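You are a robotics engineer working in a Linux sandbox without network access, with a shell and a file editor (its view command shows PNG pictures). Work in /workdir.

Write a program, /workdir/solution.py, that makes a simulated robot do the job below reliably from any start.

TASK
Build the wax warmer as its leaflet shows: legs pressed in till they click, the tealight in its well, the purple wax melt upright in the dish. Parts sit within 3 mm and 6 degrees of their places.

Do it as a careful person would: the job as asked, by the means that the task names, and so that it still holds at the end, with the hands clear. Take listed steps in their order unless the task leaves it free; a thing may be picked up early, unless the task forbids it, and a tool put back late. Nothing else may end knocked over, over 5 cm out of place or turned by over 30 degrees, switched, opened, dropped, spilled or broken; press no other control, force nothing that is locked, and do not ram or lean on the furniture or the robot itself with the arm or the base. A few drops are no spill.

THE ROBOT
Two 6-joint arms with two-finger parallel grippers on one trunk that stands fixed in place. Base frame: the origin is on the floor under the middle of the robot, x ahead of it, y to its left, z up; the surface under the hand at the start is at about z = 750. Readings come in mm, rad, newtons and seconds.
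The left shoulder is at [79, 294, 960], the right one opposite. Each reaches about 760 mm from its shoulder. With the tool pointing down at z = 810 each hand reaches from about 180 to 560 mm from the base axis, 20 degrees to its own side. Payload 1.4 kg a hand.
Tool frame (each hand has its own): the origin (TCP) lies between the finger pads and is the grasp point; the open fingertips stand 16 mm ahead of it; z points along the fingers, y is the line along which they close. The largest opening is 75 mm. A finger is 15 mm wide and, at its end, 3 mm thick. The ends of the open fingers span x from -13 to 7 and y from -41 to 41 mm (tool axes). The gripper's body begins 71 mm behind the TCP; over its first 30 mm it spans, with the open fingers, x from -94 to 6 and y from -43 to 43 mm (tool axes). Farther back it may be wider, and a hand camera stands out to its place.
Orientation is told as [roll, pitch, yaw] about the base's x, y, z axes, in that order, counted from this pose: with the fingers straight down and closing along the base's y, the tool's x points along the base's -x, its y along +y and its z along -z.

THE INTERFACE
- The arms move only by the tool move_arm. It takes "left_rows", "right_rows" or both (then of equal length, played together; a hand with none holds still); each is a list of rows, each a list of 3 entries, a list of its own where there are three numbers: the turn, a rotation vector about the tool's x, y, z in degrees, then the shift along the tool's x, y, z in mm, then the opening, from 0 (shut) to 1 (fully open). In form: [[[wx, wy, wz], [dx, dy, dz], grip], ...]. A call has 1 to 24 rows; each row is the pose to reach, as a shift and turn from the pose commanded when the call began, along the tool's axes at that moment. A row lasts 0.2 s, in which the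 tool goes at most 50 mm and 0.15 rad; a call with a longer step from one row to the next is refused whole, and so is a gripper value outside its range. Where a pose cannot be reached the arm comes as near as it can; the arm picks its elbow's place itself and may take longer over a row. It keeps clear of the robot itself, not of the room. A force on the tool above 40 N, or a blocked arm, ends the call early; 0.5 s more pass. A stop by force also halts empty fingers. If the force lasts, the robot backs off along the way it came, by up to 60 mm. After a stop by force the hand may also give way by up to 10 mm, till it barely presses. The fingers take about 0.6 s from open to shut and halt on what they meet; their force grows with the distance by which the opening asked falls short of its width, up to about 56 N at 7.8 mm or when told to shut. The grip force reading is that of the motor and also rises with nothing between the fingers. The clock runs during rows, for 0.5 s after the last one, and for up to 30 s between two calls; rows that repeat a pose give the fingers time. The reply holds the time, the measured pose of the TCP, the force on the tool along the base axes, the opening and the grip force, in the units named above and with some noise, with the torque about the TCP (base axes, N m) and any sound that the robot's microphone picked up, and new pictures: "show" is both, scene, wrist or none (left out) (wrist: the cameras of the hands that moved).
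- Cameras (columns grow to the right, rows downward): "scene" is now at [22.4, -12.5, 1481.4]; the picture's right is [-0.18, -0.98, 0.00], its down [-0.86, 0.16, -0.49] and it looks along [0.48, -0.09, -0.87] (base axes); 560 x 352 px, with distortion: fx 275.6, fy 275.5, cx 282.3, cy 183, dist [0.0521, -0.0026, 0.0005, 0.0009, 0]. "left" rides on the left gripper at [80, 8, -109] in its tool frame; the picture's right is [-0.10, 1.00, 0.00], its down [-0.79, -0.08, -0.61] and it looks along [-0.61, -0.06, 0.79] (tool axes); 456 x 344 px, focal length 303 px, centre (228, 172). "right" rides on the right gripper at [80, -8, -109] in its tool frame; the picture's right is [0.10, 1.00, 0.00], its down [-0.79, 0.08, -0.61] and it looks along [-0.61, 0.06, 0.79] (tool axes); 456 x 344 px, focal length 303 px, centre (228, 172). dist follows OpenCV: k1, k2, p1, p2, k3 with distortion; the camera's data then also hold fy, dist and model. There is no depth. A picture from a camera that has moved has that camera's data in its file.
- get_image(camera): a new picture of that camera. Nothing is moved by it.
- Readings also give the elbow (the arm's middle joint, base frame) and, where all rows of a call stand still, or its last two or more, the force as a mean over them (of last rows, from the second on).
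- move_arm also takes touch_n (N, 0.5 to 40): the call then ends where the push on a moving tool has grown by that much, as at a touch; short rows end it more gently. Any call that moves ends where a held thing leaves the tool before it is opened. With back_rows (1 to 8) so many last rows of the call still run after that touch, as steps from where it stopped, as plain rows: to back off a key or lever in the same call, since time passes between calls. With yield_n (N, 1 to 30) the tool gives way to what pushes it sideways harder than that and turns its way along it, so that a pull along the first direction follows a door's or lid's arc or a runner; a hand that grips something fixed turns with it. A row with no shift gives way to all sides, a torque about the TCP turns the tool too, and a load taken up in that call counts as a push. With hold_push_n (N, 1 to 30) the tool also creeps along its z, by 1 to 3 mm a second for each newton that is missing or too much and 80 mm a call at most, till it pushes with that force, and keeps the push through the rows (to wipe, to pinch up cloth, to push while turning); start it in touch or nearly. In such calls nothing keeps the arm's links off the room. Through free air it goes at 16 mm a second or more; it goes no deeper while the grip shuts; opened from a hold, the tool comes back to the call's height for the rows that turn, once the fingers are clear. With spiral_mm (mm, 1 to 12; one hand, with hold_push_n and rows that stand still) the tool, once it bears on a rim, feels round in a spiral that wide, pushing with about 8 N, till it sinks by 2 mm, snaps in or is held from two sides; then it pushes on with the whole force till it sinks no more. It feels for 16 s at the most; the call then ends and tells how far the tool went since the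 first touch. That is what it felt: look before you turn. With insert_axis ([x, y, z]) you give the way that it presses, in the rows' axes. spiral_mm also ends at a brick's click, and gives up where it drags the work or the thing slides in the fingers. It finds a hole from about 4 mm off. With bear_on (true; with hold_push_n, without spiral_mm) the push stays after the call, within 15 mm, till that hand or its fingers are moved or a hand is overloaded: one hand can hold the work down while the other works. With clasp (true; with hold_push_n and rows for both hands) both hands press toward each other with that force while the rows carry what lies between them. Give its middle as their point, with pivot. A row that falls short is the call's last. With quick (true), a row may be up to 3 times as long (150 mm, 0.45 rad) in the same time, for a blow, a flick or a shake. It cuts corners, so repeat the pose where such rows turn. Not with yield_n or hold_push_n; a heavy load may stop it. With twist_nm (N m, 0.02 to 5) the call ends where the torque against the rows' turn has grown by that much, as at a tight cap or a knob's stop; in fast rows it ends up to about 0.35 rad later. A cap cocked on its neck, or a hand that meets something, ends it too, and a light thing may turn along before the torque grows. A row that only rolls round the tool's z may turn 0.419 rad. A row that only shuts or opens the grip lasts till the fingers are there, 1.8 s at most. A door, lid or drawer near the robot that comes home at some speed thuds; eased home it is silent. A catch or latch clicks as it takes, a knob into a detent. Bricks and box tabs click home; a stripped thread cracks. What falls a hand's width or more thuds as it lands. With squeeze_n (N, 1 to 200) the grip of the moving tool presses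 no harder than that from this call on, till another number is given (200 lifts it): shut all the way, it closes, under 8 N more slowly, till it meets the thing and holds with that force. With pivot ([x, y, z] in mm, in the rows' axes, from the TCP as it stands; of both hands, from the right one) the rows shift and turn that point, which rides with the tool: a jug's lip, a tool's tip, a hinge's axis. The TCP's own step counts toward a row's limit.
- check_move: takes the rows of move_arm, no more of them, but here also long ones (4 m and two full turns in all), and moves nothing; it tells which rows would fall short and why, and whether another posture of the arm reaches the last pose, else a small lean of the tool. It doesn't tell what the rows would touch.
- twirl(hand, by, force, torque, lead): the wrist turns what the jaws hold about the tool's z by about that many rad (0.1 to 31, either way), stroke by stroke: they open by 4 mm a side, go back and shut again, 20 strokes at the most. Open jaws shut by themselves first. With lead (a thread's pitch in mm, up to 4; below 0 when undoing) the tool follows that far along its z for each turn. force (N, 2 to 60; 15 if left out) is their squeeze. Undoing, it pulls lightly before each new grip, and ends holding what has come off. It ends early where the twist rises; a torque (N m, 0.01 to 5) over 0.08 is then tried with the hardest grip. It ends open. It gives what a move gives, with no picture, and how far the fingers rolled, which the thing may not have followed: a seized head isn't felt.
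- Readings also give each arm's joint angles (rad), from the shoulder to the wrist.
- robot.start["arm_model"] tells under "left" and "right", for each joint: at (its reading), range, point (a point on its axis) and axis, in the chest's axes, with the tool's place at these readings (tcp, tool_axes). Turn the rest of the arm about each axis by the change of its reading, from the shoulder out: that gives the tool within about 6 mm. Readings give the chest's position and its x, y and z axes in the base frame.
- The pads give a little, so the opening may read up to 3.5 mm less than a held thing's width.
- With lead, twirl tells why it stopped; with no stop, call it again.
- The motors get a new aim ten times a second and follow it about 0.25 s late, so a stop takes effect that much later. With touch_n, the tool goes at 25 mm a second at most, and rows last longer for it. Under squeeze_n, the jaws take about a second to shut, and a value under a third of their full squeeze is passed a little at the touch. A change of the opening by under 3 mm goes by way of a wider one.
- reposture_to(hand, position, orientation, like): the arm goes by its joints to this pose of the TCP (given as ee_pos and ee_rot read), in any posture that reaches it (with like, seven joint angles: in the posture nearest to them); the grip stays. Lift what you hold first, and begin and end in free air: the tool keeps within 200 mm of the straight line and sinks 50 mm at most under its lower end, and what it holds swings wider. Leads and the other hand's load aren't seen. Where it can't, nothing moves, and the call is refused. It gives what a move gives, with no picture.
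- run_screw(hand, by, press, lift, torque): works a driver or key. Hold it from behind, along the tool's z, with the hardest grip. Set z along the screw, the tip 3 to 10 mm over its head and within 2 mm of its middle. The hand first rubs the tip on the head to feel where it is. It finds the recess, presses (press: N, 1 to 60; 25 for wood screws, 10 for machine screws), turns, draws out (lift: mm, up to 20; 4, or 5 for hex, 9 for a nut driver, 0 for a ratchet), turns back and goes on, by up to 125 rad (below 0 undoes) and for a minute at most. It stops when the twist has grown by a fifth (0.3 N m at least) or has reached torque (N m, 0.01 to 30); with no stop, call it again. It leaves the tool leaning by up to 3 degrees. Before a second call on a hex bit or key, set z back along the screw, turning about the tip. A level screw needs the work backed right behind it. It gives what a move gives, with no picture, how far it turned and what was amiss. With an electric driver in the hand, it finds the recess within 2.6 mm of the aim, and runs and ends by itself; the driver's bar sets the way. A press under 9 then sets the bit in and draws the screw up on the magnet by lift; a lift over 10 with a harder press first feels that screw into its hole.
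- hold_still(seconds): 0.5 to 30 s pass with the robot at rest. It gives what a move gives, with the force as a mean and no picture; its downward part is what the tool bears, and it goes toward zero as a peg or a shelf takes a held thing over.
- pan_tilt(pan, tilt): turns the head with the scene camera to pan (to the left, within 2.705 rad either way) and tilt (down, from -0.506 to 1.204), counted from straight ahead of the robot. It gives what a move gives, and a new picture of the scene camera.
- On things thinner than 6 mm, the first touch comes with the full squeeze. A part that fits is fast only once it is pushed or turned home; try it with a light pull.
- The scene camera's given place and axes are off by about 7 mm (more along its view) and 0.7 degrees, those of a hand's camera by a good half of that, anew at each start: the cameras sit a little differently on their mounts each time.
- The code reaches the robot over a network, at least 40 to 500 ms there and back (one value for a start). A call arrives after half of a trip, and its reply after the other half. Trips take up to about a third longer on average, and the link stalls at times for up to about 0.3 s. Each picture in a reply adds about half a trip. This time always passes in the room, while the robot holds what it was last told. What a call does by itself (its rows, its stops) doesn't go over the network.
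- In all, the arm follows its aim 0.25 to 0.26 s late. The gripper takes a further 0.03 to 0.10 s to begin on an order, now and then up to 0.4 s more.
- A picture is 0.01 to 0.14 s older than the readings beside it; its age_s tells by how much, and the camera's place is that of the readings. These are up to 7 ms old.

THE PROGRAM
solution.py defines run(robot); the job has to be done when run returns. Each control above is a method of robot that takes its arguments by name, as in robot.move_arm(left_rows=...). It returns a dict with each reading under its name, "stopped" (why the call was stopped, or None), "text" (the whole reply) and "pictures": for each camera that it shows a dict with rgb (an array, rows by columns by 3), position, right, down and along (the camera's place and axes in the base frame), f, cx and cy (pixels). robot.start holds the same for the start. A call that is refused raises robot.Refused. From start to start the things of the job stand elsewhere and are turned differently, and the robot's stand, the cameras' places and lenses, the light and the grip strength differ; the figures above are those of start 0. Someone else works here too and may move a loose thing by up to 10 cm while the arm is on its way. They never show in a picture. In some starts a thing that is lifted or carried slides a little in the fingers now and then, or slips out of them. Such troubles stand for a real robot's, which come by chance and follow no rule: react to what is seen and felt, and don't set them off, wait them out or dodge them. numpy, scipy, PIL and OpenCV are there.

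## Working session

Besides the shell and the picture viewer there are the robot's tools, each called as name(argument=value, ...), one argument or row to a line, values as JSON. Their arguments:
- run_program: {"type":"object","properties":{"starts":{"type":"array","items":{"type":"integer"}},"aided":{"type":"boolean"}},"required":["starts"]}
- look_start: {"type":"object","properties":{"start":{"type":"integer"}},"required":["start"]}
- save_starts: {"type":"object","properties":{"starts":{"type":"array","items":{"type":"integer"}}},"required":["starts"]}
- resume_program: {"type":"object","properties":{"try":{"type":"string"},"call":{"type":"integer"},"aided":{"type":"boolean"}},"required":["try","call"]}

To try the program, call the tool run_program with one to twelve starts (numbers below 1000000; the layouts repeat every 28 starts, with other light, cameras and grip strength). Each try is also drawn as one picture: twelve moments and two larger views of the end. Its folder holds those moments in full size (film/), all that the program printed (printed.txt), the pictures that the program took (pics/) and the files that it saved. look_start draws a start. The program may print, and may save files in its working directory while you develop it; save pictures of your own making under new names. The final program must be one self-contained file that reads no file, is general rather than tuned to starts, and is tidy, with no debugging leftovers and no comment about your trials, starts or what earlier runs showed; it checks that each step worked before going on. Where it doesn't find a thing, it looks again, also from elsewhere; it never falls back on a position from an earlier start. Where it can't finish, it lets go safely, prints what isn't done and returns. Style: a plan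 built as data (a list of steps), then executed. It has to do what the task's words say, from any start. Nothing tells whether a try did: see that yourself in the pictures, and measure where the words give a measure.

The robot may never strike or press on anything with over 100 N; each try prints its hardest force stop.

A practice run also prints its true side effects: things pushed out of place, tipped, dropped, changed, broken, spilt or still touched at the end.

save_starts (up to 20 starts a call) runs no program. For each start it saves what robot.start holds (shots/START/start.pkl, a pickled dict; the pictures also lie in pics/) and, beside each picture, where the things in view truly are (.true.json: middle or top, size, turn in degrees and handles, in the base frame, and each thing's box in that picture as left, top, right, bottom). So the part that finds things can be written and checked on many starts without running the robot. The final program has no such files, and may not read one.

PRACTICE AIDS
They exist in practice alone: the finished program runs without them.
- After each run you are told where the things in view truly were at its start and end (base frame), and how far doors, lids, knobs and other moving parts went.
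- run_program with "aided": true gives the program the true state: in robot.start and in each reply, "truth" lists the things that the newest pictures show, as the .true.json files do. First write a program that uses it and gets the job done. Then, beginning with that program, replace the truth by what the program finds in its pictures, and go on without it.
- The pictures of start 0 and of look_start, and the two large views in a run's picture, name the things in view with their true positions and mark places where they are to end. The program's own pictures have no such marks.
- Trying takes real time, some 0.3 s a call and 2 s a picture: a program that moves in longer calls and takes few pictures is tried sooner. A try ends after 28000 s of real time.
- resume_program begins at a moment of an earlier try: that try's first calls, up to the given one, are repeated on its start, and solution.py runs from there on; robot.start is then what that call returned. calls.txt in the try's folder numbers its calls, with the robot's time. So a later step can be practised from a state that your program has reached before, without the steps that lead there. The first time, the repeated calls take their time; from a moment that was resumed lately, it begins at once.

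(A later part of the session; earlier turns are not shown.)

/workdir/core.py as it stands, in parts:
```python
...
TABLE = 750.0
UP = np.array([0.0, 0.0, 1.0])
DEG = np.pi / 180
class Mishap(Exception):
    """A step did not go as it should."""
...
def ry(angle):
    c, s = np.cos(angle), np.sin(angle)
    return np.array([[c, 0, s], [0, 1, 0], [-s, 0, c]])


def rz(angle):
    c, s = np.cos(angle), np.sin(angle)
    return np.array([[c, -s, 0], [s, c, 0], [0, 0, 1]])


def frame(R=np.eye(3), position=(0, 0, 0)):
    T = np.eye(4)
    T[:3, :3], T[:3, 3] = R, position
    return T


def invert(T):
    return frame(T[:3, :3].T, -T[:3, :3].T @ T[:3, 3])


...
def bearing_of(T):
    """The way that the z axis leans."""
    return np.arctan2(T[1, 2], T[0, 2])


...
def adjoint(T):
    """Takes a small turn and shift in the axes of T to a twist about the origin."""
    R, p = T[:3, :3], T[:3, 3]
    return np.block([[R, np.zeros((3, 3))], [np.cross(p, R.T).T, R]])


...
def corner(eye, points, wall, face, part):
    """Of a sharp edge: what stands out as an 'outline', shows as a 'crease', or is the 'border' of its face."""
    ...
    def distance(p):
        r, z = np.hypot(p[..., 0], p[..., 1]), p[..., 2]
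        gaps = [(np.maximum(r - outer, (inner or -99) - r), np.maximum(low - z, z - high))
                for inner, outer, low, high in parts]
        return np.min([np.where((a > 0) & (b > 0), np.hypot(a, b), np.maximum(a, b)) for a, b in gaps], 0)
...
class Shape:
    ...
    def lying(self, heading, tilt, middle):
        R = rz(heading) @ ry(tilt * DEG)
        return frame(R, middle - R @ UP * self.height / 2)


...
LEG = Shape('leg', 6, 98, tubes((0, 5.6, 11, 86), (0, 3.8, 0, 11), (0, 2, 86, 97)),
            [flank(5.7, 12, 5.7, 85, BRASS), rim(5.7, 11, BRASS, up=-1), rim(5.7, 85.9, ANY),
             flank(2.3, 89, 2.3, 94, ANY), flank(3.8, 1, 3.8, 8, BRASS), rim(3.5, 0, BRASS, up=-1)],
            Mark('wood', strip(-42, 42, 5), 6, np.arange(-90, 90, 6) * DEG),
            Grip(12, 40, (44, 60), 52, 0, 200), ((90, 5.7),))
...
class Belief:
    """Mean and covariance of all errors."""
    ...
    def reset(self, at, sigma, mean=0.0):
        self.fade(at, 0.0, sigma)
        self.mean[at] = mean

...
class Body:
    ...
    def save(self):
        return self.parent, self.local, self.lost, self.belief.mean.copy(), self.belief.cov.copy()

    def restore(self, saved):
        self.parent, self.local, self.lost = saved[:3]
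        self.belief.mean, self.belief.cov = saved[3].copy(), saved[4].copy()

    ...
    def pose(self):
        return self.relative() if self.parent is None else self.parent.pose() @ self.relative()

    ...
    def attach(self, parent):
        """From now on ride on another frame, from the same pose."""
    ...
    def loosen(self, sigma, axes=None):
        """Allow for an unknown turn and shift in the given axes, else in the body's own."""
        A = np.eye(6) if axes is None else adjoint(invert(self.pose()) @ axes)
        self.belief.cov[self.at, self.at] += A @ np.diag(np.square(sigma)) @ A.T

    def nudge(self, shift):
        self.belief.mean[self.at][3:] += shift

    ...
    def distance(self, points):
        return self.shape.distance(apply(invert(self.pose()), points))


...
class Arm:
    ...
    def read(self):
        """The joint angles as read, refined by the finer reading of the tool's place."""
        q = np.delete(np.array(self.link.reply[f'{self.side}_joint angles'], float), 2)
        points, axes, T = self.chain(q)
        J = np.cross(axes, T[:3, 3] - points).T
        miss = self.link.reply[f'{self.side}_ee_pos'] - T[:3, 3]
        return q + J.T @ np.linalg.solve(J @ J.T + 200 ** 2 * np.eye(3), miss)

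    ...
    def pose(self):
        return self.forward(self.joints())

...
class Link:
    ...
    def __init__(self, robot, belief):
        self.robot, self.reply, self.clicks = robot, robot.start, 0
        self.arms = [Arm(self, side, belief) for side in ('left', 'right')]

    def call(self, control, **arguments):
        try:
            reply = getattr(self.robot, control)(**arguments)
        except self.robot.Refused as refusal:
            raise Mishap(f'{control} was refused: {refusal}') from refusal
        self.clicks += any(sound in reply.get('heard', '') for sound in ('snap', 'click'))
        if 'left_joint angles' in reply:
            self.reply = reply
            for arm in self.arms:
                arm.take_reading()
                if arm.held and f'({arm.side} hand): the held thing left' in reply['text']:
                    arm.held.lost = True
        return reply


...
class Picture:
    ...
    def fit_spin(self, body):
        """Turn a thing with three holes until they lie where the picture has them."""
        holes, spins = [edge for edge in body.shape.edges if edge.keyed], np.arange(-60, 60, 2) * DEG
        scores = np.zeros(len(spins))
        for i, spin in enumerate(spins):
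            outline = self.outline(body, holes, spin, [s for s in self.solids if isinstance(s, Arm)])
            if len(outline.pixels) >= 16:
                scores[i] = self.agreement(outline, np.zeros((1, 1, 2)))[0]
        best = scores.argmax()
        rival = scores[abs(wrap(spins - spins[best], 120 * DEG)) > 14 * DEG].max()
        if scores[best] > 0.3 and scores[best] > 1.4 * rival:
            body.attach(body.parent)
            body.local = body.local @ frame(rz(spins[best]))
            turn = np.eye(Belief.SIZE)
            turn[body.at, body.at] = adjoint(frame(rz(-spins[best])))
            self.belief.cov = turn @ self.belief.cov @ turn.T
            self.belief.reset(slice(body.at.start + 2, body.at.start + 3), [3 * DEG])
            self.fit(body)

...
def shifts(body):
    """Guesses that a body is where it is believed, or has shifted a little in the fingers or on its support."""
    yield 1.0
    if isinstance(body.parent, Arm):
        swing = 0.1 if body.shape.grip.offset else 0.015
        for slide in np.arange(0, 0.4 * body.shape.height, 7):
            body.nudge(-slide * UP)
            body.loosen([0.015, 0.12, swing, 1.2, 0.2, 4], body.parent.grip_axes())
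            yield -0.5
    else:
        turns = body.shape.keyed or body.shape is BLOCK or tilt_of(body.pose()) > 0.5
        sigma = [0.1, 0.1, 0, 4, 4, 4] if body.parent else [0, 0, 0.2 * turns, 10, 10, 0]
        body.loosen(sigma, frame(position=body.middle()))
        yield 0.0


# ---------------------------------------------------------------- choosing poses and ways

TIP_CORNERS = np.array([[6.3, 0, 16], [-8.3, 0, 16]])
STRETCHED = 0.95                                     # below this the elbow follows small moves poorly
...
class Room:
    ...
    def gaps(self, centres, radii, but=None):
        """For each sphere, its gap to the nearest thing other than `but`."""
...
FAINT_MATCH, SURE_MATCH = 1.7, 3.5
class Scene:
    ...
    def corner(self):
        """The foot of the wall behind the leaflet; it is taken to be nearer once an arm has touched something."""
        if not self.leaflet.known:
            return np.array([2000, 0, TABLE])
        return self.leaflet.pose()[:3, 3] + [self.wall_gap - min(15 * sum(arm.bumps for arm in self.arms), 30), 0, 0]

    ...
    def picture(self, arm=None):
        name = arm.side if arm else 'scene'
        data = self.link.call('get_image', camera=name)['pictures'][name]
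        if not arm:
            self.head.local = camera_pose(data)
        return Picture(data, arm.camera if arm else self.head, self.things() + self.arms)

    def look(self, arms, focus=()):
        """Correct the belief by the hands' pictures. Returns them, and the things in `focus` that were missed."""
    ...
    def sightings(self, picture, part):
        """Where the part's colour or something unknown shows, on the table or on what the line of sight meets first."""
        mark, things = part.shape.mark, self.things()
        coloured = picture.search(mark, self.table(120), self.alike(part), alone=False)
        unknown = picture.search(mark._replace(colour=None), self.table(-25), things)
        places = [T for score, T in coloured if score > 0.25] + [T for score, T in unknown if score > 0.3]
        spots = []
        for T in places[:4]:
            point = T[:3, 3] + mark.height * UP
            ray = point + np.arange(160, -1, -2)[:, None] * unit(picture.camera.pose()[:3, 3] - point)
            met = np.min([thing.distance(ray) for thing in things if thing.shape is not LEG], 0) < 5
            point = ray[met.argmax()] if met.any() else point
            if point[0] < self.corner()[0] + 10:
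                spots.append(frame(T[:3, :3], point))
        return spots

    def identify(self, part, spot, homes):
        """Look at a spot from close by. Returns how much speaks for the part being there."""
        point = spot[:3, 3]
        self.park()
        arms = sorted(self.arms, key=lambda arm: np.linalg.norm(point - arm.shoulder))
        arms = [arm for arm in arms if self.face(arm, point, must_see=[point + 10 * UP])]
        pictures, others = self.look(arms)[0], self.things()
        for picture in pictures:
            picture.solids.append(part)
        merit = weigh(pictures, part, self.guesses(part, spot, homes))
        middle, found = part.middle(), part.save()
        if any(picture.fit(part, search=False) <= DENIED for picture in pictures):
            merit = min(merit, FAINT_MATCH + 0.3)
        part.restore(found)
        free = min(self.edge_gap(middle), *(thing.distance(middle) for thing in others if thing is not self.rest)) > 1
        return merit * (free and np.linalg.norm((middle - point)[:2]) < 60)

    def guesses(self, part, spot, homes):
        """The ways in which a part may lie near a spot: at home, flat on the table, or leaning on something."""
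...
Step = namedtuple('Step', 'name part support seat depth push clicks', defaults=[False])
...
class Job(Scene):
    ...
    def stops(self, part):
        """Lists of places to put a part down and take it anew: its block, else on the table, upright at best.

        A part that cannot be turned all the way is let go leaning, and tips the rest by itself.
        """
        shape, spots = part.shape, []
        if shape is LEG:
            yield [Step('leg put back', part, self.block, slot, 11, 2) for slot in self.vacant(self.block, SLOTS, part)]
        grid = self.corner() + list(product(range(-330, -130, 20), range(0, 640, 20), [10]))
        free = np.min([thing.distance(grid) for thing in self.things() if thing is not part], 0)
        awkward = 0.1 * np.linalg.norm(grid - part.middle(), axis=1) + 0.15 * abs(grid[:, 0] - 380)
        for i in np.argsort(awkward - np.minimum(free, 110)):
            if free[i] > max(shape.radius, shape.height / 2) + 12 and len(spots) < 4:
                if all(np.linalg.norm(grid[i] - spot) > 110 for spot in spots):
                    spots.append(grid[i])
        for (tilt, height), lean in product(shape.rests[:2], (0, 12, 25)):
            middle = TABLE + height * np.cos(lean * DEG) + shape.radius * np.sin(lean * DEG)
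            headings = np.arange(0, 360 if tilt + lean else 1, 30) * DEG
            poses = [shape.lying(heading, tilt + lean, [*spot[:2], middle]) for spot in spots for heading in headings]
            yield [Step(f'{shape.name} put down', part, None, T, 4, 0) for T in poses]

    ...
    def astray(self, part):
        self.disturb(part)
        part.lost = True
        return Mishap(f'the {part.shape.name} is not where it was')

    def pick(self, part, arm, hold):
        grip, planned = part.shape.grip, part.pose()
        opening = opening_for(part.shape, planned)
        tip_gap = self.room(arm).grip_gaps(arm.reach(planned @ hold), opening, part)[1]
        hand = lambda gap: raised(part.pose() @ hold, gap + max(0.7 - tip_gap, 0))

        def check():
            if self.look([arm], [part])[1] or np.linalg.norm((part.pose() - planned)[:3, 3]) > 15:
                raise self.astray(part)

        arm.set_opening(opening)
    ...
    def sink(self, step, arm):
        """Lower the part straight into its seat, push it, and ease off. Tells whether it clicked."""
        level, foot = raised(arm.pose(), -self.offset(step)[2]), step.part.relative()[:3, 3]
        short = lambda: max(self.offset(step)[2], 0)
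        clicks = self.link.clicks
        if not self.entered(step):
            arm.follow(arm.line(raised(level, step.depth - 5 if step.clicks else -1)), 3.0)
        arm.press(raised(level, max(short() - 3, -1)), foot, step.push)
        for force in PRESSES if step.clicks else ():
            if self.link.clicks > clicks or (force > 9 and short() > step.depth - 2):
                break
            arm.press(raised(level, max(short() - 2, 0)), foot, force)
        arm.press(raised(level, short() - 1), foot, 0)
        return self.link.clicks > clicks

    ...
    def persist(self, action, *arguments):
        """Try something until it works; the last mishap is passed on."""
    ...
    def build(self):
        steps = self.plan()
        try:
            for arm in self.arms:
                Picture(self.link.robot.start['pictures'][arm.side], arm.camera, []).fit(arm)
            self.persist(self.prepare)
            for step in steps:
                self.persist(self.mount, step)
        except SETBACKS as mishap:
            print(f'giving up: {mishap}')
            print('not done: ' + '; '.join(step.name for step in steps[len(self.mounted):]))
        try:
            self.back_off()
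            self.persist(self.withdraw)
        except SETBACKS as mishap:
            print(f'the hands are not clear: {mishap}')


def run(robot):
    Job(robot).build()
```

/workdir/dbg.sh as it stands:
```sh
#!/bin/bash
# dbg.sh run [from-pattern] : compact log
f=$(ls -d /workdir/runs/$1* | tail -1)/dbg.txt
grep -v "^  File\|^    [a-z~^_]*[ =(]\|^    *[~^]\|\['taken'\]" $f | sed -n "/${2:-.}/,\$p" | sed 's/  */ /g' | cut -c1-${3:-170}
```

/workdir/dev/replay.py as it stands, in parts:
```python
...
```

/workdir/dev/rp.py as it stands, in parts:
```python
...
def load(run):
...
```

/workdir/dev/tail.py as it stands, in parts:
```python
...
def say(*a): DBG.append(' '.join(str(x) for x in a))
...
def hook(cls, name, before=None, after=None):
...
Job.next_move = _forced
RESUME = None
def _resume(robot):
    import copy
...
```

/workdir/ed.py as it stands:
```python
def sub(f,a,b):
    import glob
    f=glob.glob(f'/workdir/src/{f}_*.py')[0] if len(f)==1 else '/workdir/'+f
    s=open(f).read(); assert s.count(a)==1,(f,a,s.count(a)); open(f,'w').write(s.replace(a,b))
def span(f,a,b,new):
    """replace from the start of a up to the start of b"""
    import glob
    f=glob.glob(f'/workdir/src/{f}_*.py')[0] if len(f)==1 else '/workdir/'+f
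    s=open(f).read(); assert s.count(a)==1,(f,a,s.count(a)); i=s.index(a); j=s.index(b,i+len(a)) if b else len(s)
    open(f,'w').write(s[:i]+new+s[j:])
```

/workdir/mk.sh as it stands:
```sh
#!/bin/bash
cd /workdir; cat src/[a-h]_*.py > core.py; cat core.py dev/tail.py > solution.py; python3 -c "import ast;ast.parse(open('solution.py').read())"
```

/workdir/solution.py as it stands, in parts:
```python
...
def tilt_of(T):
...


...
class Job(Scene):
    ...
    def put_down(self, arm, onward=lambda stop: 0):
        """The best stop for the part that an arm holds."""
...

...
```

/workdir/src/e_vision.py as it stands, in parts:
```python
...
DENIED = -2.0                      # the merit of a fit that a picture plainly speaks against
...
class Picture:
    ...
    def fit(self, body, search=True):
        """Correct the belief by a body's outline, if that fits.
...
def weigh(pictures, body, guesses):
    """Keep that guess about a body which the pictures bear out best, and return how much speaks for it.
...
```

View /workdir/v/a.png

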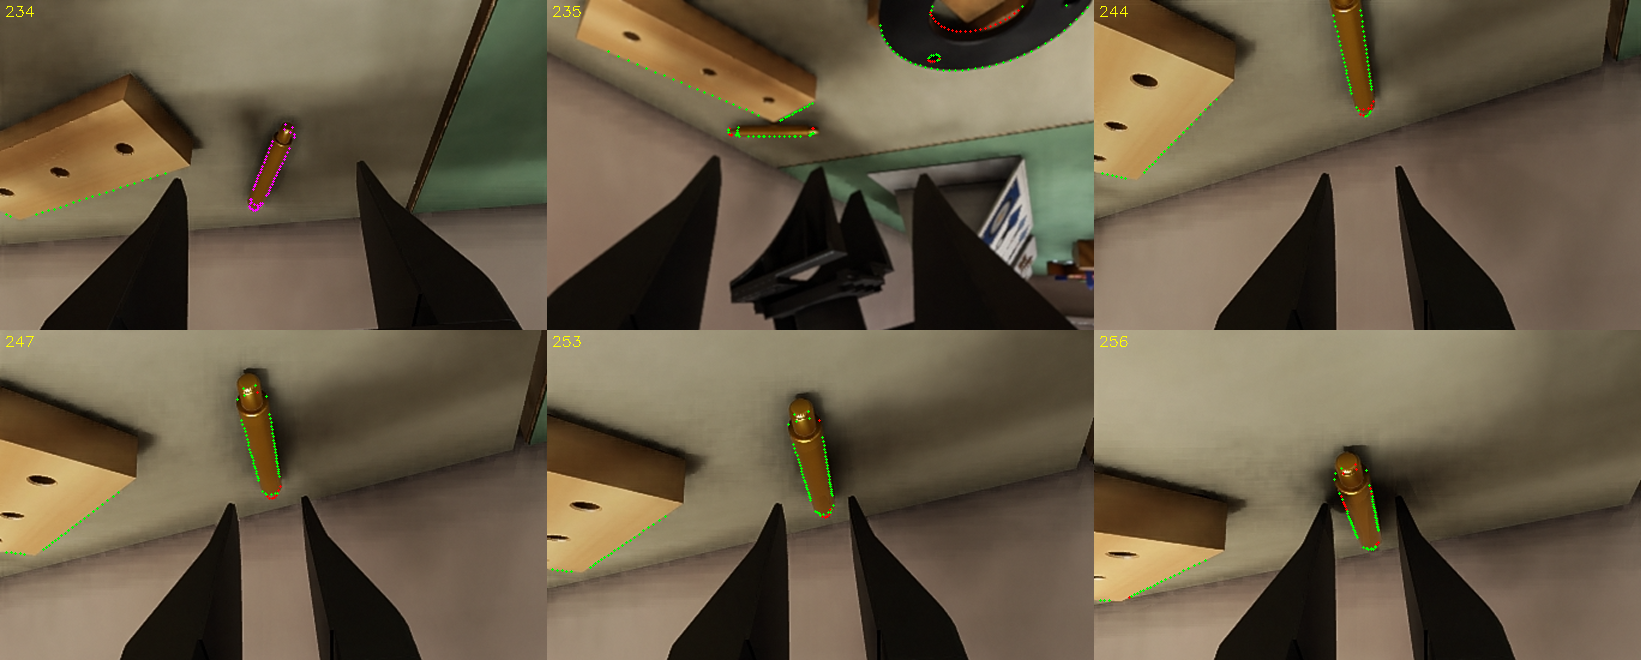

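```bash
cd /workdir && ./dbg.sh 044_start231 "#344" 200 | grep -v "^ #" | head -150
```

```text
 pic #346 l base(69 84 d2.1) leg(29 93 d0.7)
 pic #347 r base(66 86 d0.7) leg(16 56 d0.7)
 = off [ 1.9 -0.1 -0.4] tilt 0.2 in hand [18.6 0.2 57.6] -22.4
 pic #356 l base(68 86 d0.6) leg(28 86 d0.4)
 pic #357 r base(67 80 d0.4) leg(16 69 d0.4)
 = off [ 1.5 0.2 -0.2] tilt 0.7 in hand [18.9 0.2 57.4] -23.0
 pic #366 l base(66 91 d0.3) leg(28 89 d0.1)
 pic #367 r base(67 79 d0.3) leg(16 62 d0.1)
 = off [ 1.6 0.3 -0.3] tilt 1.2 in hand [19. 0.2 57.4] -23.5
 pic #376 l base(67 88 d0.6) leg(28 86 d0.2)
 pic #377 r base(69 81 d0.2) leg(16 62 d0.1)
 = off [ 1.5 0.4 -0.2] tilt 1.7 in hand [19.1 0.2 57.3] -23.8
 pic #386 l base(66 86 d1.2) leg(28 93 d0.1)
 pic #387 r base(69 79 d0.3) leg(16 62 d0.1)
 = off [ 1.2 0.6 -0.1] tilt 2.2 in hand [19.2 0.2 57.2] -23.9
MISHAP the leg does not go into its place
back_off cpu 209
release cpu 209
survey cpu 209
 pic #397 s base(26 96 d0.0) leg b(13 92 d0.0) ring(88 85 d0.1) dish(37 100 d0.0) melt(16 100 d0.0)
GRASP third leg pressed in right pitch 20 h 61 head 5 q [0.5 0.8 1.3 0.7 1.7 0.4] to [481.2 -67.4 760.9] cpu 219
pick cpu 219
 pic #402 r leg(54 89 d3.2)
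 = off [0.9 0.7 0.7] tilt 0.5
 pic #405 r leg(66 92 d0.8)
 = off [0.7 0.8 0.6] tilt 0.4
 pic #409 r leg(66 91 d1.2)
 = off [0.6 0.9 0.6] tilt 0.4
 pic #412 r leg(72 93 d0.4)
 = off [0.6 0.9 0.5] tilt 0.4
 pic #415 r leg(73 97 d0.3)
 = off [0.5 0.9 0.5] tilt 0.4
place cpu 224
 pic #421 r base(70 97 d0.6) leg(29 97 d0.3)
 pic #422 l base(76 99 d1.5) leg(17 100 d0.2)
 = off [0.5 0.7 0.4] tilt 0.5 in hand [15.8 0. 56.5] -19.4
 pic #431 r base(67 95 d0.8) leg(28 89 d0.6)
 pic #432 l base(81 100 d0.1) leg(18 100 d0.4)
 = off [-0.2 -0.1 0.1] tilt 0.9 in hand [15.5 0.1 57. ] -18.7
 pic #441 r base(67 97 d0.3) leg(30 97 d0.4)
 pic #442 l base(81 100 d0.1) leg(18 100 d0.3)
 = off [ 0.1 -0.1 0.7] tilt 2.0 in hand [15.3 0.1 57.3] -18.2
 pic #451 r base(68 99 d0.2) leg(31 94 d0.3)
 pic #452 l base(81 100 d0.1) leg(18 94 d0.2)
 = off [-0. -0.2 -0.1] tilt 2.9 in hand [15.1 0.1 57.4] -17.8
 pic #461 r base(67 100 d0.5) leg(30 93 d0.1)
 pic #462 l base(81 100 d0.0) leg(18 100 d0.3)
 = off [-0.5 -0.4 0. ] tilt 3.1 in hand [15. 0.1 57.3] -17.7
 pic #471 r base(67 100 d0.5) leg(31 90 d0.5)
 pic #472 l base(82 99 d0.1) leg(17 100 d0.6)
 = off [-0.7 -0.4 0.3] tilt 3.3 in hand [15.2 0.1 56.9] -18.1
MISHAP the leg does not go into its place
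back_off cpu 237
release cpu 238
survey cpu 238
 pic #482 s base(21 100 d0.0) leg b(13 100 d0.0) ring(88 87 d0.0) dish(37 100 d0.0) melt(16 100 d0.0)
GRASP third leg pressed in right pitch 10 h 61 head 27 q [0.5 0.9 1.2 0.8 1.6 0. ] to [480.2 -68.9 760.9] cpu 247
pick cpu 247
 pic #487 r leg(54 93 d4.6)
 = off [-0.7 -0.1 0.5] tilt 3.4
 pic #490 r leg(62 81 d1.4)
 = off [-0.7 -0.1 0.6] tilt 3.3
 pic #496 r leg(66 80 d1.6)
 = off [-0.7 -0.1 0.6] tilt 3.3
 pic #499 r leg(71 75 d0.7)
 = off [-0.7 -0.1 0.6] tilt 3.2
place cpu 252
 pic #504 r base(62 98 d0.2) leg(30 87 d0.7)
 pic #505 l base(81 100 d0.3) leg(16 100 d0.6)
 = off [-0.2 -0.5 0.1] tilt 2.6 in hand [ 8.9 0.4 60.1] -10.8
 pic #514 r base(68 94 d0.4) leg(32 88 d3.6)
 pic #515 l base(84 100 d0.1) leg(18 67 d3.4)
 = off [2.4 0.6 0.3] tilt 4.9 in hand [ 8.2 0.5 63.7] -8.9
 pic #524 r base(69 93 d0.1) leg(30 83 d0.6)
 pic #525 l base(85 100 d0.1) leg(18 61 d0.5)
 = off [4.1 1.5 1.8] tilt 5.9 in hand [ 7.7 0.5 63.6] -8.3
 pic #532 r base(60 95 d3.9) leg(41 83 d1.4)
 pic #533 l base(86 100 d0.2) leg(30 27 d1.4)
 = off [-2.7 -0.7 13.7] tilt 0.7 in hand [ 6.3 0.6 63.4] -6.9
 pic #537 r base(58 97 d2.1) leg(41 83 d0.3)
 pic #538 l base(84 99 d0.1) leg(30 17 d0.3)
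 = off [-1.8 -1.1 12.4] tilt 0.4 in hand [ 6. 0.7 63.3] -6.6
 pic #544 r base(64 100 d0.8) leg(41 85 d0.3)
 pic #545 l base(89 99 d0.2) leg(30 33 d0.3)
 = off [-1.1 -1.1 13.8] tilt 0.4 in hand [ 6.3 0.6 63.4] -6.8
 pic #555 r base(60 95 d0.5) leg(29 90 d1.5)
 pic #556 l base(82 99 d0.2) leg(18 67 d1.7)
 = off [ 1.1 -0.2 0.6] tilt 0.7 in hand [ 5.7 0.5 62. ] -6.2
 pic #565 r base(62 90 d0.3) leg(29 90 d1.3)
 pic #566 l base(82 99 d0.1) leg(18 78 d1.4)
 = off [ 1.7 -0.1 0.5] tilt 2.2 in hand [ 5.2 0.2 60.9] -5.0
 pic #575 r base(65 95 d0.4) leg(29 86 d35.0)
 pic #576 l base(85 99 d0.2) leg(16 94 d35.1)
 = off [ 0.3 -1.2 -32.4] tilt 0.9 in hand [12.9 0. 95.2] -8.6
MISHAP the leg does not go into its place
back_off cpu 272
GRASP held third leg pressed in [481.1 -67.4 760.9]
place cpu 272
 pic #581 r leg(52 63 d29.2)
 = off [24.9 19.3 50.8] tilt 23.4 in hand [-15.9 0.9 99.3] 11.7
MISHAP the right hand cannot reach that far
back_off cpu 274
MISHAP cannot put the leg down
back_off cpu 297
MISHAP cannot put the leg down
back_off cpu 318
MISHAP cannot put the leg down
back_off cpu 340
MISHAP cannot put the leg down
back_off cpu 340
MISHAP cannot put the leg down
back_off cpu 341
MISHAP cannot put the leg down
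back_off cpu 341
MISHAP cannot put the leg down
back_off cpu 342
MISHAP cannot put the leg down
back_off cpu 342
MISHAP cannot put the leg down
back_off cpu 342
MISHAP cannot put the leg down
back_off cpu 342
MISHAP cannot put the leg down
END leaflet [ 507.2 -355.6 750. ] 0 tilt 0.0
END base [504.8 -33.9 749.8] 25 tilt 0.1
END leg block [509.8 137.7 750.1] 15 tilt 0.2
END ring [339.3 170. 764. ] -49 tilt 0.1
END dish [ 261.8 -340.6 750.4] 0 tilt 0.1
END tealight [505.2 -33.2 766.9] 25 tilt 0.2
END melt [382.2 -83.8 750. ] 0 tilt 0.0
END leg [487.6 3.4 761.8] 25 tilt 0.7
END leg [545.8 -37.8 761.3] 25 tilt 0.7
END leg [506. -48.1 811.7] 13 tilt 23.3
END ring rest [339.3 170. 750. ] -49 tilt 0.1
```

```bash
cd /workdir && cp -r src src_v8 && python3 - <<'EOF'
from ed import *
span('g', "        merit = weigh(pictures, part, self.guesses(part, spot, homes))\n", "        free = min(", '''        before = part.save()
        merit = weigh(pictures, part, self.guesses(part, spot, homes))
        if merit > 0 and np.linalg.norm((part.middle() - point)[:2]) > 10:
            nearer = frame(rz(bearing_of(part.pose())), part.middle())
            part.restore(before)
            merit = weigh(pictures, part, self.guesses(part, nearer, homes))
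        middle, found = part.middle(), part.save()
        if any(picture.fit(part, search=False) <= DENIED for picture in pictures):
            merit = min(merit, FAINT_MATCH + 0.3)
        part.restore(found)
''')
EOF
./mk.sh; python3 dev/replay.py 044_start231 236; tail -22 /tmp/dbg.txt | cut -c1-200 | grep -v END
```

```text
the leg slipped out of the fingers; trying again
end at 237 move_arm
identify at [508. 277. 756.] -12
  #228 l n2 p [ 187.7  538.7 1059. ] F [-1 -1  0] w 75.1  
  #229 l n24 p [493.2 284.5 979.4] F [2 0 0] w 75.1  
  #230 l n7 p [486.  285.1 833.3] F [0 1 1] w 75.1  
  #231 r n24 p [ 274.2   -7.6 1048.6] F [0 0 0] w 74.9  
  #232 r n10 p [382.2 145.3 922.8] F [ 0 -1  1] w 74.9  
  pic #234 l leg b(22 100 d2.9) leg(54 57 d123.1) leg(60 98 d102.8) leg(60 98 d0.1)
  pic #235 r leg b(34 100 d4.2) ring(81 91 d3.6) leg(28 82 d122.9) leg(28 96 d103.5) leg(28 96 d0.2)
  WEIGH leg merit 4.8 middle [552.9 262.2 755.6] tilt 90 dir 155 on None cpu 105
  WEIGH leg merit 11.1 middle [556.6 259.6 755.7] tilt 90 dir -25 on None cpu 106
  #236 l n11 p [ 330.3  291.3 1059. ] F [-1 -1 -1] w 75.1  
```

```bash
cd /workdir && diff -r src src_v8; ls runs | tail -14; for r in runs/0*/; do if [ -f $r/dbg.txt ] && grep -q "WEIGH leg merit" $r/dbg.txt; then echo $r $(grep "WEIGH leg merit" $r/dbg.txt | awk '{print $4}' | tr '\n' ' '); fi; done
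```

```text
diff -r src/g_scene.py src_v8/g_scene.py
245d244
<         before = part.save()
247,250d245
<         if merit > 0 and np.linalg.norm((part.middle() - point)[:2]) > 10:
<             nearer = frame(rz(bearing_of(part.pose())), part.middle())
<             part.restore(before)
<             merit = weigh(pictures, part, self.guesses(part, nearer, homes))
043_start210
043_start211
044_start204
044_start208
044_start226
044_start228
044_start231
044_start233
044_start235
044_start237
044_start238
044_start239
044_start240
044_start241
runs/022_start11/ 10.4 10.0 10.4 10.4 10.3
runs/022_start12/ 10.6 10.6 10.5 10.6 10.5 10.5
runs/022_start7/ 10.6
runs/027_start0/ 8.2
runs/027_start9/ -1.0 0.0 -1.4 1.7 -0.5 0.8 -2.7 -1.1 0.0 0.0 1.3 2.0 0.0 -1.5 -0.2 0.0 0.0 2.5 -1.2 0.0 -2.0 -1.1 1.5 0.3 0.0 -0.2 0.0 -2.0 -0.6 0.0 0.0 -1.5 0.6 0.0 -0.5 1.0 2.0 0.0 0.0 -0.7 0.0 -3.7 1.4 -0.7 0.0 0.0 -0.3 0.9 -2.8 1.7 1.5 0.0 0.0 -1.2 0.6 0.4 0.4
runs/028_start9/ 0.6 -2.0 -4.0 0.9 0.0 0.0 -0.5 0.0 -0.5 -2.0 -1.2 0.0 4.5
runs/033_start29/ 1.0 9.4 6.7
runs/034_start29/ 0.0 0.0 11.3 11.6 9.3 10.9
runs/035_start2/ 7.8 3.3 9.4 11.8
runs/036_start72/ 11.1
runs/040_start124/ 0.0 -0.6 0.0 12.4 10.6 10.1 9.0
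runs/044_start231/ 4.8
```

```bash
cd /workdir && sed -n 150,200p dev/tail.py; cat inj.sh; cat mk.sh; cat show.py
```

```text
    for s in steps[:count]:
        s = job.complete(s); s.part.put(s.support, s.seat, [0.01, 0.01, 0, .5, .5, .3]); job.mounted.append(s.part)
    if name == 'leg': part = min(job.legs, key=lambda l: np.linalg.norm(l.middle()[:2] - last[3:]))
    part.put(None, frame(position=last[:3]), np.zeros(6)); part.lost = True
    job.plan = lambda: steps[count:count + 1]; job.prepare = lambda: None
    job.build()
def run(robot):
    try: _resume(robot) if RESUME else _run(Spy(robot))
    except Exception:
        say(traceback.format_exc()); print(traceback.format_exc()[-90:])
    finish()
    for name, kw, r in REC:
        if isinstance(r, dict):
            for c in r['pictures'].values():
                if not isinstance(c['rgb'], bytes): c['rgb'] = cv2.imencode('.png', np.ascontiguousarray(c['rgb']))[1].tobytes()
    pickle.dump((REC, [(n.n, n.name, n.marks) for n in DBG if isinstance(n, Note)]), open('rec.pkl', 'wb'))
#!/bin/bash
# inj.sh 'python list' : build solution.py with injected faults
cd /workdir; ./mk.sh; python3 - "$1" <<'PY'
import sys
s=open('solution.py').read().replace('INJECT = []\n','INJECT = %s\n'%sys.argv[1]); open('solution.py','w').write(s)
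PY
#!/bin/bash
cd /workdir; cat src/[a-h]_*.py > core.py; cat core.py dev/tail.py > solution.py; python3 -c "import ast;ast.parse(open('solution.py').read())"
# usage: show.py run scale cols n1 n2 ... [raw]   draws the fitted points on recorded pictures
import sys,pickle,glob,cv2,numpy as np
from mont import mont
run=sorted(glob.glob(f'/workdir/runs/{sys.argv[1]}*'))[-1]; k=float(sys.argv[2]); cols=int(sys.argv[3])
REC,NOTES=pickle.load(open(run+'/rec.pkl','rb')); ims=[]; raw='raw' in sys.argv; lab=[]
for a in sys.argv[4:]:
    if a=='raw': continue
    n,*crop=a.split(':'); n=int(n); r=REC[n][2]; c=list(r['pictures'].values())[0]
    im=cv2.imdecode(np.frombuffer(c['rgb'],np.uint8),1)[...,::-1].copy()
    if 'dist' in c:
        K=np.array([[c['f'],0,c['cx']],[0,c['fy'],c['cy']],[0,0,1]]); im=cv2.undistort(im,K,np.array(c['dist']))
    im=cv2.resize(im,None,fx=k,fy=k,interpolation=cv2.INTER_CUBIC)
    for m,name,marks in NOTES:
        if m==n and not raw:
            for px,good,ok in marks:
                for p,g in zip(px,good): cv2.circle(im,tuple((p*k).astype(int)),1,((0,255,0) if g else (0,0,255)) if ok else (255,0,255),-1)
    if crop: x0,y0,x1,y1=[int(int(v)*k) for v in crop[0].split(',')]; im=im[y0:y1,x0:x1]
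    elif 'dist' not in c: im=im[:int(275*k)]
    ims.append(im); lab.append(n)
mont(ims,cols,'/workdir/v/a.png',1,lab)
```

```bash
cd /workdir && cat > dev/flips.py <<'EOF'
# flips.py SRCDIR RUN upto : merit of the leg as believed and end for end, in every look at it
import sys,pickle,glob,cv2,numpy as np,os,types
code=''.join(open(f).read() for f in sorted(glob.glob(f'/workdir/{sys.argv[1]}/[a-h]_*.py')))
S=types.ModuleType('S'); sys.modules['S']=S; exec(code,S.__dict__)
R,_=pickle.load(open(sorted(glob.glob(f'/workdir/runs/{sys.argv[2]}*'))[-1]+'/rec.pkl','rb'))
for n,kw,r in R:
    if isinstance(r,dict):
        for c in r['pictures'].values(): c['rgb']=cv2.imdecode(np.frombuffer(c['rgb'],np.uint8),1)
class End(BaseException): pass
class Fake:
    class Refused(Exception): pass
    start=R[0][2]; i=0
    def __getattr__(s,name):
        def f(**kw):
            s.i+=1
            if s.i>int(sys.argv[3]) or s.i>=len(R) or R[s.i][0]!=name: print('end at',s.i,name); raise End
            if isinstance(R[s.i][2],str): raise s.Refused(R[s.i][2])
            return R[s.i][2]
        return f
F=Fake(); old=S.weigh
def flipped(body):
    body.attach(body.parent)
    M=S.frame(S.ry(np.pi),97.5*S.UP); body.local=body.local@M
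    A=np.eye(S.Belief.SIZE); A[body.at,body.at]=S.adjoint(S.invert(M)); body.belief.cov=A@body.belief.cov@A.T
    body.loosen([0.01,0.01,0,0.5,0.5,3])
    yield 0
def weigh(pictures,body,guesses):
    lost=body.lost
    m=old(pictures,body,guesses)
    if body.shape is S.LEG and m>0 and not lost:
        st=body.save(); 
        def same():
            body.loosen([0.01,0.01,0,0.5,0.5,3]); yield 0
        a=old(pictures,body,same()); body.restore(st)
        b=old(pictures,body,flipped(body)); body.restore(st)
        p=body.parent; print(F.i,len(pictures),'hand' if isinstance(p,S.Arm) else p and p.shape.name,'m %.1f same %.1f flipped %.1f  diff %+.1f'%(m,a,b,b-m),flush=True)
    return m
S.weigh=weigh
os.chdir('/tmp')
try: S.run(F)
except End: pass
EOF
(python3 dev/flips.py src_v8 044_start231 500 > /tmp/f1.txt 2>&1 &) ; python3 dev/flips.py src_v6 040_start124 600 > /tmp/f2.txt 2>&1; sleep 20; paste <(cut -c1-70 /tmp/f1.txt | awk '{printf "%-70s\n",$0}') /tmp/f2.txt
```

```text
93 1 leg block m 4.0 same 3.8 flipped -1.2  diff -5.2                 	137 1 leg block m 4.8 same 4.8 flipped 0.7  diff -4.1
96 1 leg block m 2.7 same 2.9 flipped 2.2  diff -0.5                  	140 1 leg block m 5.4 same 5.4 flipped 4.0  diff -1.4
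99 1 leg block m 2.3 same 3.0 flipped 2.8  diff +0.5                  	146 1 leg block m 6.7 same 6.7 flipped 3.5  diff -3.2
102 1 leg block m 2.8 same 1.8 flipped 1.7  diff -1.2                 	149 1 leg block m 7.0 same 7.0 flipped 4.2  diff -2.8
106 1 hand m 2.1 same 1.4 flipped -0.5  diff -2.6                     	153 1 hand m 7.2 same 7.2 flipped 0.6  diff -6.6
109 1 hand m 7.2 same 6.9 flipped 2.4  diff -4.8                      	156 1 hand m 7.5 same 7.5 flipped -0.5  diff -8.0
114 2 hand m 12.5 same 12.4 flipped 7.3  diff -5.2                    	162 2 hand m 11.7 same 11.7 flipped 1.3  diff -10.4
122 2 hand m 12.4 same 12.4 flipped 5.6  diff -6.9                    	170 2 hand m 10.5 same 10.5 flipped 0.6  diff -9.9
129 2 hand m 12.4 same 12.4 flipped 5.6  diff -6.8                    	177 2 hand m 11.8 same 11.4 flipped 1.7  diff -10.1
147 1 leg block m 4.3 same 4.3 flipped 2.2  diff -2.1                 	184 2 hand m 11.8 same 12.2 flipped 1.8  diff -10.0
150 1 leg block m 6.2 same 6.2 flipped 4.5  diff -1.7                 	203 1 leg block m 4.3 same 4.3 flipped 0.6  diff -3.7
154 1 leg block m 6.2 same 6.2 flipped 2.5  diff -3.7                 	206 1 leg block m 4.7 same 4.7 flipped 0.6  diff -4.1
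157 1 leg block m 6.3 same 6.3 flipped 2.8  diff -3.5                 	209 1 leg block m 5.2 same 5.2 flipped 2.4  diff -2.7
161 1 hand m 5.5 same 5.5 flipped 0.4  diff -5.0                      	212 1 leg block m 7.0 same 7.0 flipped 4.5  diff -2.5
164 1 hand m 5.5 same 5.7 flipped 3.2  diff -2.3                      	216 1 hand m 6.4 same 6.4 flipped -0.5  diff -6.9
169 2 hand m 9.9 same 9.7 flipped 6.1  diff -3.8                      	219 1 hand m 7.1 same 7.1 flipped -0.5  diff -7.6
176 2 hand m 9.6 same 10.4 flipped 5.7  diff -3.9                     	225 2 hand m 11.4 same 11.4 flipped 3.4  diff -8.0
183 2 hand m 9.1 same 7.9 flipped 5.1  diff -4.0                      	230 2 hand m 11.2 same 11.6 flipped 1.2  diff -9.9
188 2 hand m 10.0 same 10.0 flipped 7.6  diff -2.4                    	249 1 leg block m 4.4 same 4.4 flipped 0.5  diff -3.9
206 1 leg block m 4.2 same 4.6 flipped 2.9  diff -1.4                 	252 1 leg block m 4.8 same 4.8 flipped 0.5  diff -4.3
209 1 leg block m 6.2 same 6.2 flipped 3.9  diff -2.3                 	258 1 leg block m 5.4 same 5.4 flipped 2.1  diff -3.3
213 1 leg block m 6.3 same 6.3 flipped 3.9  diff -2.4                 	261 1 leg block m 7.0 same 7.0 flipped 3.9  diff -3.2
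216 1 leg block m 6.5 same 6.5 flipped 3.9  diff -2.6                 	265 1 hand m 5.1 same 5.1 flipped 1.4  diff -3.7
220 1 hand m 5.5 same 5.5 flipped 2.5  diff -3.0                      	the left arm was stopped in row 8 (left hand): the held thing left the tool; the commanded pose is now the measured one; trying again
	321 1 None m 1.7 same 1.9 flipped 2.3  diff +0.6
	end at 323 move_arm
```

```bash
cd /workdir && sleep 100; tail -n +25 /tmp/f1.txt
```

```text
the leg slipped out of the fingers; trying again
244 1 None m 2.1 same 2.1 flipped 3.9  diff +1.8
247 1 None m 4.1 same 3.6 flipped 8.2  diff +4.1
253 1 None m 4.7 same 4.2 flipped 8.5  diff +3.9
256 1 None m 5.9 same 5.9 flipped 8.6  diff +2.7
260 1 hand m 5.1 same 5.1 flipped 7.1  diff +2.0
265 1 hand m 4.3 same 3.3 flipped 6.8  diff +2.5
268 1 hand m 4.4 same 3.5 flipped 6.8  diff +2.4
end at 271 hold_still
```

```bash
cd /workdir && grep -h -o "'heard[^']*'" runs/*/dbg.txt | sort | uniq -c; grep -h "heard" runs/04*/dbg.txt | grep -v snap | head; for r in runs/04[2-4]*/; do echo -n "$(grep -c snap $r/dbg.txt) "; done; grep -h "snap" runs/04[2-4]*/dbg.txt | grep -c stopped;  grep -h "snap" runs/04[2-4]*/dbg.txt | grep stopped | cut -c1-220 | head
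```

```text
    283 'heard: snap'
     11 'heard: thud'
  #466 r n8 p [ 523.4 -147.5  918.6] F [-1 -2  0] w 0.0 stopped in row 8 (right hand): the held thing left the tool; the commanded pose is now the measured one ['heard: thud']
  #359 r n16 p [ 441.2 -105.1  919.7] F [-2  0  0] w 11.2 stopped in row 13 (right hand): the held thing left the tool; the commanded pose is now the measured one ['heard: thud']
3 3 3 3 3 3 3 3 3 3 3 3 3 3 3 3 3 3 3 3 3 3 3 3 3 3 3 3 2 3 3 3 3 3 3 3 11
  #130 l n11 p [537.3 -96.  816.4] F [ 1 -1 -2] w 10.8 stopped in row 11 (left hand): the arm was blocked; the commanded pose is now the measured one ['heard: snap']
  #181 l n3 p [ 480.4 -135.1  816.5] F [0 0 0] w 11.0 stopped in row 3 (left hand): the arm was blocked; the commanded pose is now the measured one ['heard: snap']
  #207 r n3 p [ 524.  -100.8  831.7] F [0 0 0] w 10.7 stopped in row 3 (right hand): the arm was blocked; the commanded pose is now the measured one ['heard: snap']
  #266 l n3 p [ 482.2 -164.6  855.6] F [1 1 0] w 11.0 stopped in row 3 (left hand): the arm was blocked; the commanded pose is now the measured one ['heard: snap']
  #169 l n3 p [ 531.4 -137.8  820. ] F [ 1 -1 -2] w 10.9 stopped in row 3 (left hand): the arm was blocked; the commanded pose is now the measured one ['heard: snap']
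  #183 r n3 p [ 522.9 -101.2  831.6] F [ 2 -1 -1] w 10.7 stopped in row 3 (right hand): the arm was blocked; the commanded pose is now the measured one ['heard: snap']
  #242 l n3 p [ 482.4 -163.8  859.7] F [-1  1  0] w 11.1 stopped in row 3 (left hand): the arm was blocked; the commanded pose is now the measured one ['heard: snap']
  #212 r n3 p [ 521.5 -101.3  830. ] F [ 1  1 -1] w 10.7 stopped in row 3 (right hand): the arm was blocked; the commanded pose is now the measured one ['heard: snap']
  #278 l n3 p [ 481.6 -163.6  853.7] F [ 0 -1  0] w 10.8 stopped in row 3 (left hand): the arm was blocked; the commanded pose is now the measured one ['heard: snap']
  #181 l n11 p [533.9 -91.4 813.6] F [ 1  0 -2] w 11.0 stopped in row 11 (left hand): the arm was blocked; the commanded pose is now the measured one ['heard: snap'] lag [ -7  -9  -4 -26 -10   1]
```

```bash
cd /workdir && python3 - <<'EOF'
from ed import *
# turning a body while keeping its doubts
sub('c', '''    def nudge(self, shift):''', '''    def turn(self, T):
        """Take the body to lie at T in its own axes instead, with the same doubts."""
        self.attach(self.parent)
        change = np.eye(Belief.SIZE)
        change[self.at, self.at] = adjoint(invert(T))
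        self.local, self.belief.cov = self.local @ T, change @ self.belief.cov @ change.T

    def nudge(self, shift):''')
span('e', "            body.attach(body.parent)\n", "            self.belief.reset(slice(body.at.start + 2", "            body.turn(frame(rz(spins[best])))\n")
sub('e', '''"""Guesses that a body is where it is believed, or has shifted a little in the fingers or on its support."""''',
 '''"""Guesses that a body is where it is believed, has shifted a little, or is a leg that lies end for end."""''')
sub('e', '''        body.loosen(sigma, frame(position=body.middle()))
        yield 0.0
''', '''        body.loosen(sigma, frame(position=body.middle()))
        yield 0.0
        if body.shape is LEG and not body.parent:
            body.turn(frame(ry(np.pi), LEG.height * UP))
            body.loosen([0.01, 0.01, 0, 0.5, 0.5, 3])
            yield -0.5
''')
sub('h', '''        grip, planned = part.shape.grip, part.pose()
''', '''        grip, planned, middle = part.shape.grip, part.pose(), part.middle()
''')
sub('h', '''            if self.look([arm], [part])[1] or np.linalg.norm((part.pose() - planned)[:3, 3]) > 15:
                raise self.astray(part)
''', '''            if self.look([arm], [part])[1] or np.linalg.norm(part.middle() - middle) > 15:
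                raise self.astray(part)
            if part.pose()[:3, 2] @ planned[:3, 2] < 0:
                raise Mishap(f'the {part.shape.name} lies the other way round')
''')
# stops for any hold
span('h', "        for (tilt, height), lean in product(shape.rests[:2], (0, 12, 25)):", "            yield [Step(f'{shape.name} put down'", '''        for tilt in [rest + lean for rest, _ in shape.rests[:2] for lean in (0, 12, 25)] + [72, 50, 135, 165]:
            on_edge = shape.height / 2 * abs(np.cos(tilt * DEG)) + shape.radius * np.sin(tilt * DEG)
            middle = TABLE + dict(shape.rests).get(tilt, on_edge)
            headings = np.arange(0, 360 if tilt else 1, 30) * DEG
            poses = [shape.lying(heading, tilt, [*spot[:2], middle]) for spot in spots for heading in headings]
''')
# a click counts for the whole step
sub('d', "self.robot, self.reply, self.clicks = robot, robot.start, 0", "self.robot, self.reply, self.clicked = robot, robot.start, False")
sub('d', "self.clicks += any(", "self.clicked |= any(")
sub('h', "        clicks = self.link.clicks\n", "")
sub('h', "if self.link.clicks > clicks or (force", "if self.link.clicked or (force")
sub('h', "return self.link.clicks > clicks", "return self.link.clicked")
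sub('h', '''            for step in steps:
                self.persist(self.mount, step)''', '''            for step in steps:
                self.link.clicked = False
                self.persist(self.mount, step)''')
# a sighting whose line of sight only grazes something may lie behind it
span('g', "            met = np.min([thing.distance(ray)", "    def identify(", '''            gaps = np.min([thing.distance(ray) for thing in things if thing.shape is not LEG], 0)
            points = [point] * bool(gaps.min() > 0) + list(ray[gaps < 5][:1])
            spots += [frame(T[:3, :3], point) for point in points if point[0] < self.corner()[0] + 10]
        return spots

''')
EOF
./mk.sh; grep -n "clicks" core.py | head -20; sed -n '/def sightings/,/def guesses/p' core.py
```

```text
1436:# could first touch. It is pushed there with `push` newtons, or with none just set down; one that `clicks` is then
1438:Step = namedtuple('Step', 'name part support seat depth push clicks', defaults=[False])
1494:        return step.clicks and offset[2] < step.depth - 2.5 and np.linalg.norm(offset[:2]) < 3 and self.upright(step)
1760:            elif self.sink(step, arm) and step.clicks:
1766:            if not step.clicks and self.offset(step)[2] < deep_enough:
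1817:            arm.follow(arm.line(raised(level, step.depth - 5 if step.clicks else -1)), 3.0)
1819:        for force in PRESSES if step.clicks else ():
1857:        if step.clicks:
1874:                if not step.clicks and self.seated(step, min(2.0 + 0.25 * tries, 3.0)):
    def sightings(self, picture, part):
        """Where the part's colour or something unknown shows, on the table or on what the line of sight meets first."""
        mark, things = part.shape.mark, self.things()
        coloured = picture.search(mark, self.table(120), self.alike(part), alone=False)
        unknown = picture.search(mark._replace(colour=None), self.table(-25), things)
        places = [T for score, T in coloured if score > 0.25] + [T for score, T in unknown if score > 0.3]
        spots = []
        for T in places[:4]:
            point = T[:3, 3] + mark.height * UP
            ray = point + np.arange(160, -1, -2)[:, None] * unit(picture.camera.pose()[:3, 3] - point)
            gaps = np.min([thing.distance(ray) for thing in things if thing.shape is not LEG], 0)
            points = [point] * bool(gaps.min() > 0) + list(ray[gaps < 5][:1])
            spots += [frame(T[:3, :3], point) for point in points if point[0] < self.corner()[0] + 10]
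        return spots

    def identify(self, part, spot, homes):
        """Look at a spot from close by. Returns how much speaks for the part being there."""
        point = spot[:3, 3]
        self.park()
        arms = sorted(self.arms, key=lambda arm: np.linalg.norm(point - arm.shoulder))
        arms = [arm for arm in arms if self.face(arm, point, must_see=[point + 10 * UP])]
        pictures, others = self.look(arms)[0], self.things()
        for picture in pictures:
            picture.solids.append(part)
        before = part.save()
        merit = weigh(pictures, part, self.guesses(part, spot, homes))
        if merit > 0 and np.linalg.norm((part.middle() - point)[:2]) > 10:
            nearer = frame(rz(bearing_of(part.pose())), part.middle())
            part.restore(before)
            merit = weigh(pictures, part, self.guesses(part, nearer, homes))
        middle, found = part.middle(), part.save()
        if any(picture.fit(part, search=False) <= DENIED for picture in pictures):
            merit = min(merit, FAINT_MATCH + 0.3)
        part.restore(found)
        free = min(self.edge_gap(middle), *(thing.distance(middle) for thing in others if thing is not self.rest)) > 1
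        return merit * (free and np.linalg.norm((middle - point)[:2]) < 60)

    def guesses(self, part, spot, homes):
```

```bash
cd /workdir && python3 - <<'EOF'
from ed import *
sub('dev/tail.py', "RESUME = None\n", '''FLIP = []
def _flip(self, r, c, part, homes):
    if FLIP and part.shape is LEG and part.parent is None and FLIP.pop():
        say('INJECT flip'); part.turn(frame(ry(np.pi), LEG.height * UP))
hook(Job, 'find', after=_flip)
DUMP = []
_place = Job.place
def _dump(self, step, arm):
    if DUMP and step.part.shape.name == DUMP[0]:
        DUMP.pop(0); old = self.vacant; self.vacant = lambda support, holes, leg: []
        stop = self.put_down(arm); self.vacant = old
        say('INJECT dump', stop.seat[:3, 3], 'tilt %.0f' % (tilt_of(stop.seat)/DEG)); STEP[0] = stop
        return _place(self, stop, arm)
    return _place(self, step, arm)
Job.place = _dump
RESUME = None
''')
EOF
./mk.sh; sed -i "s/^FLIP = \[\]/FLIP = [1]/; s/^DUMP = \[\]/DUMP = ['leg']/" solution.py; grep -n "^FLIP\|^DUMP" solution.py
```

```text
2087:FLIP = [1]
2092:DUMP = ['leg']
```

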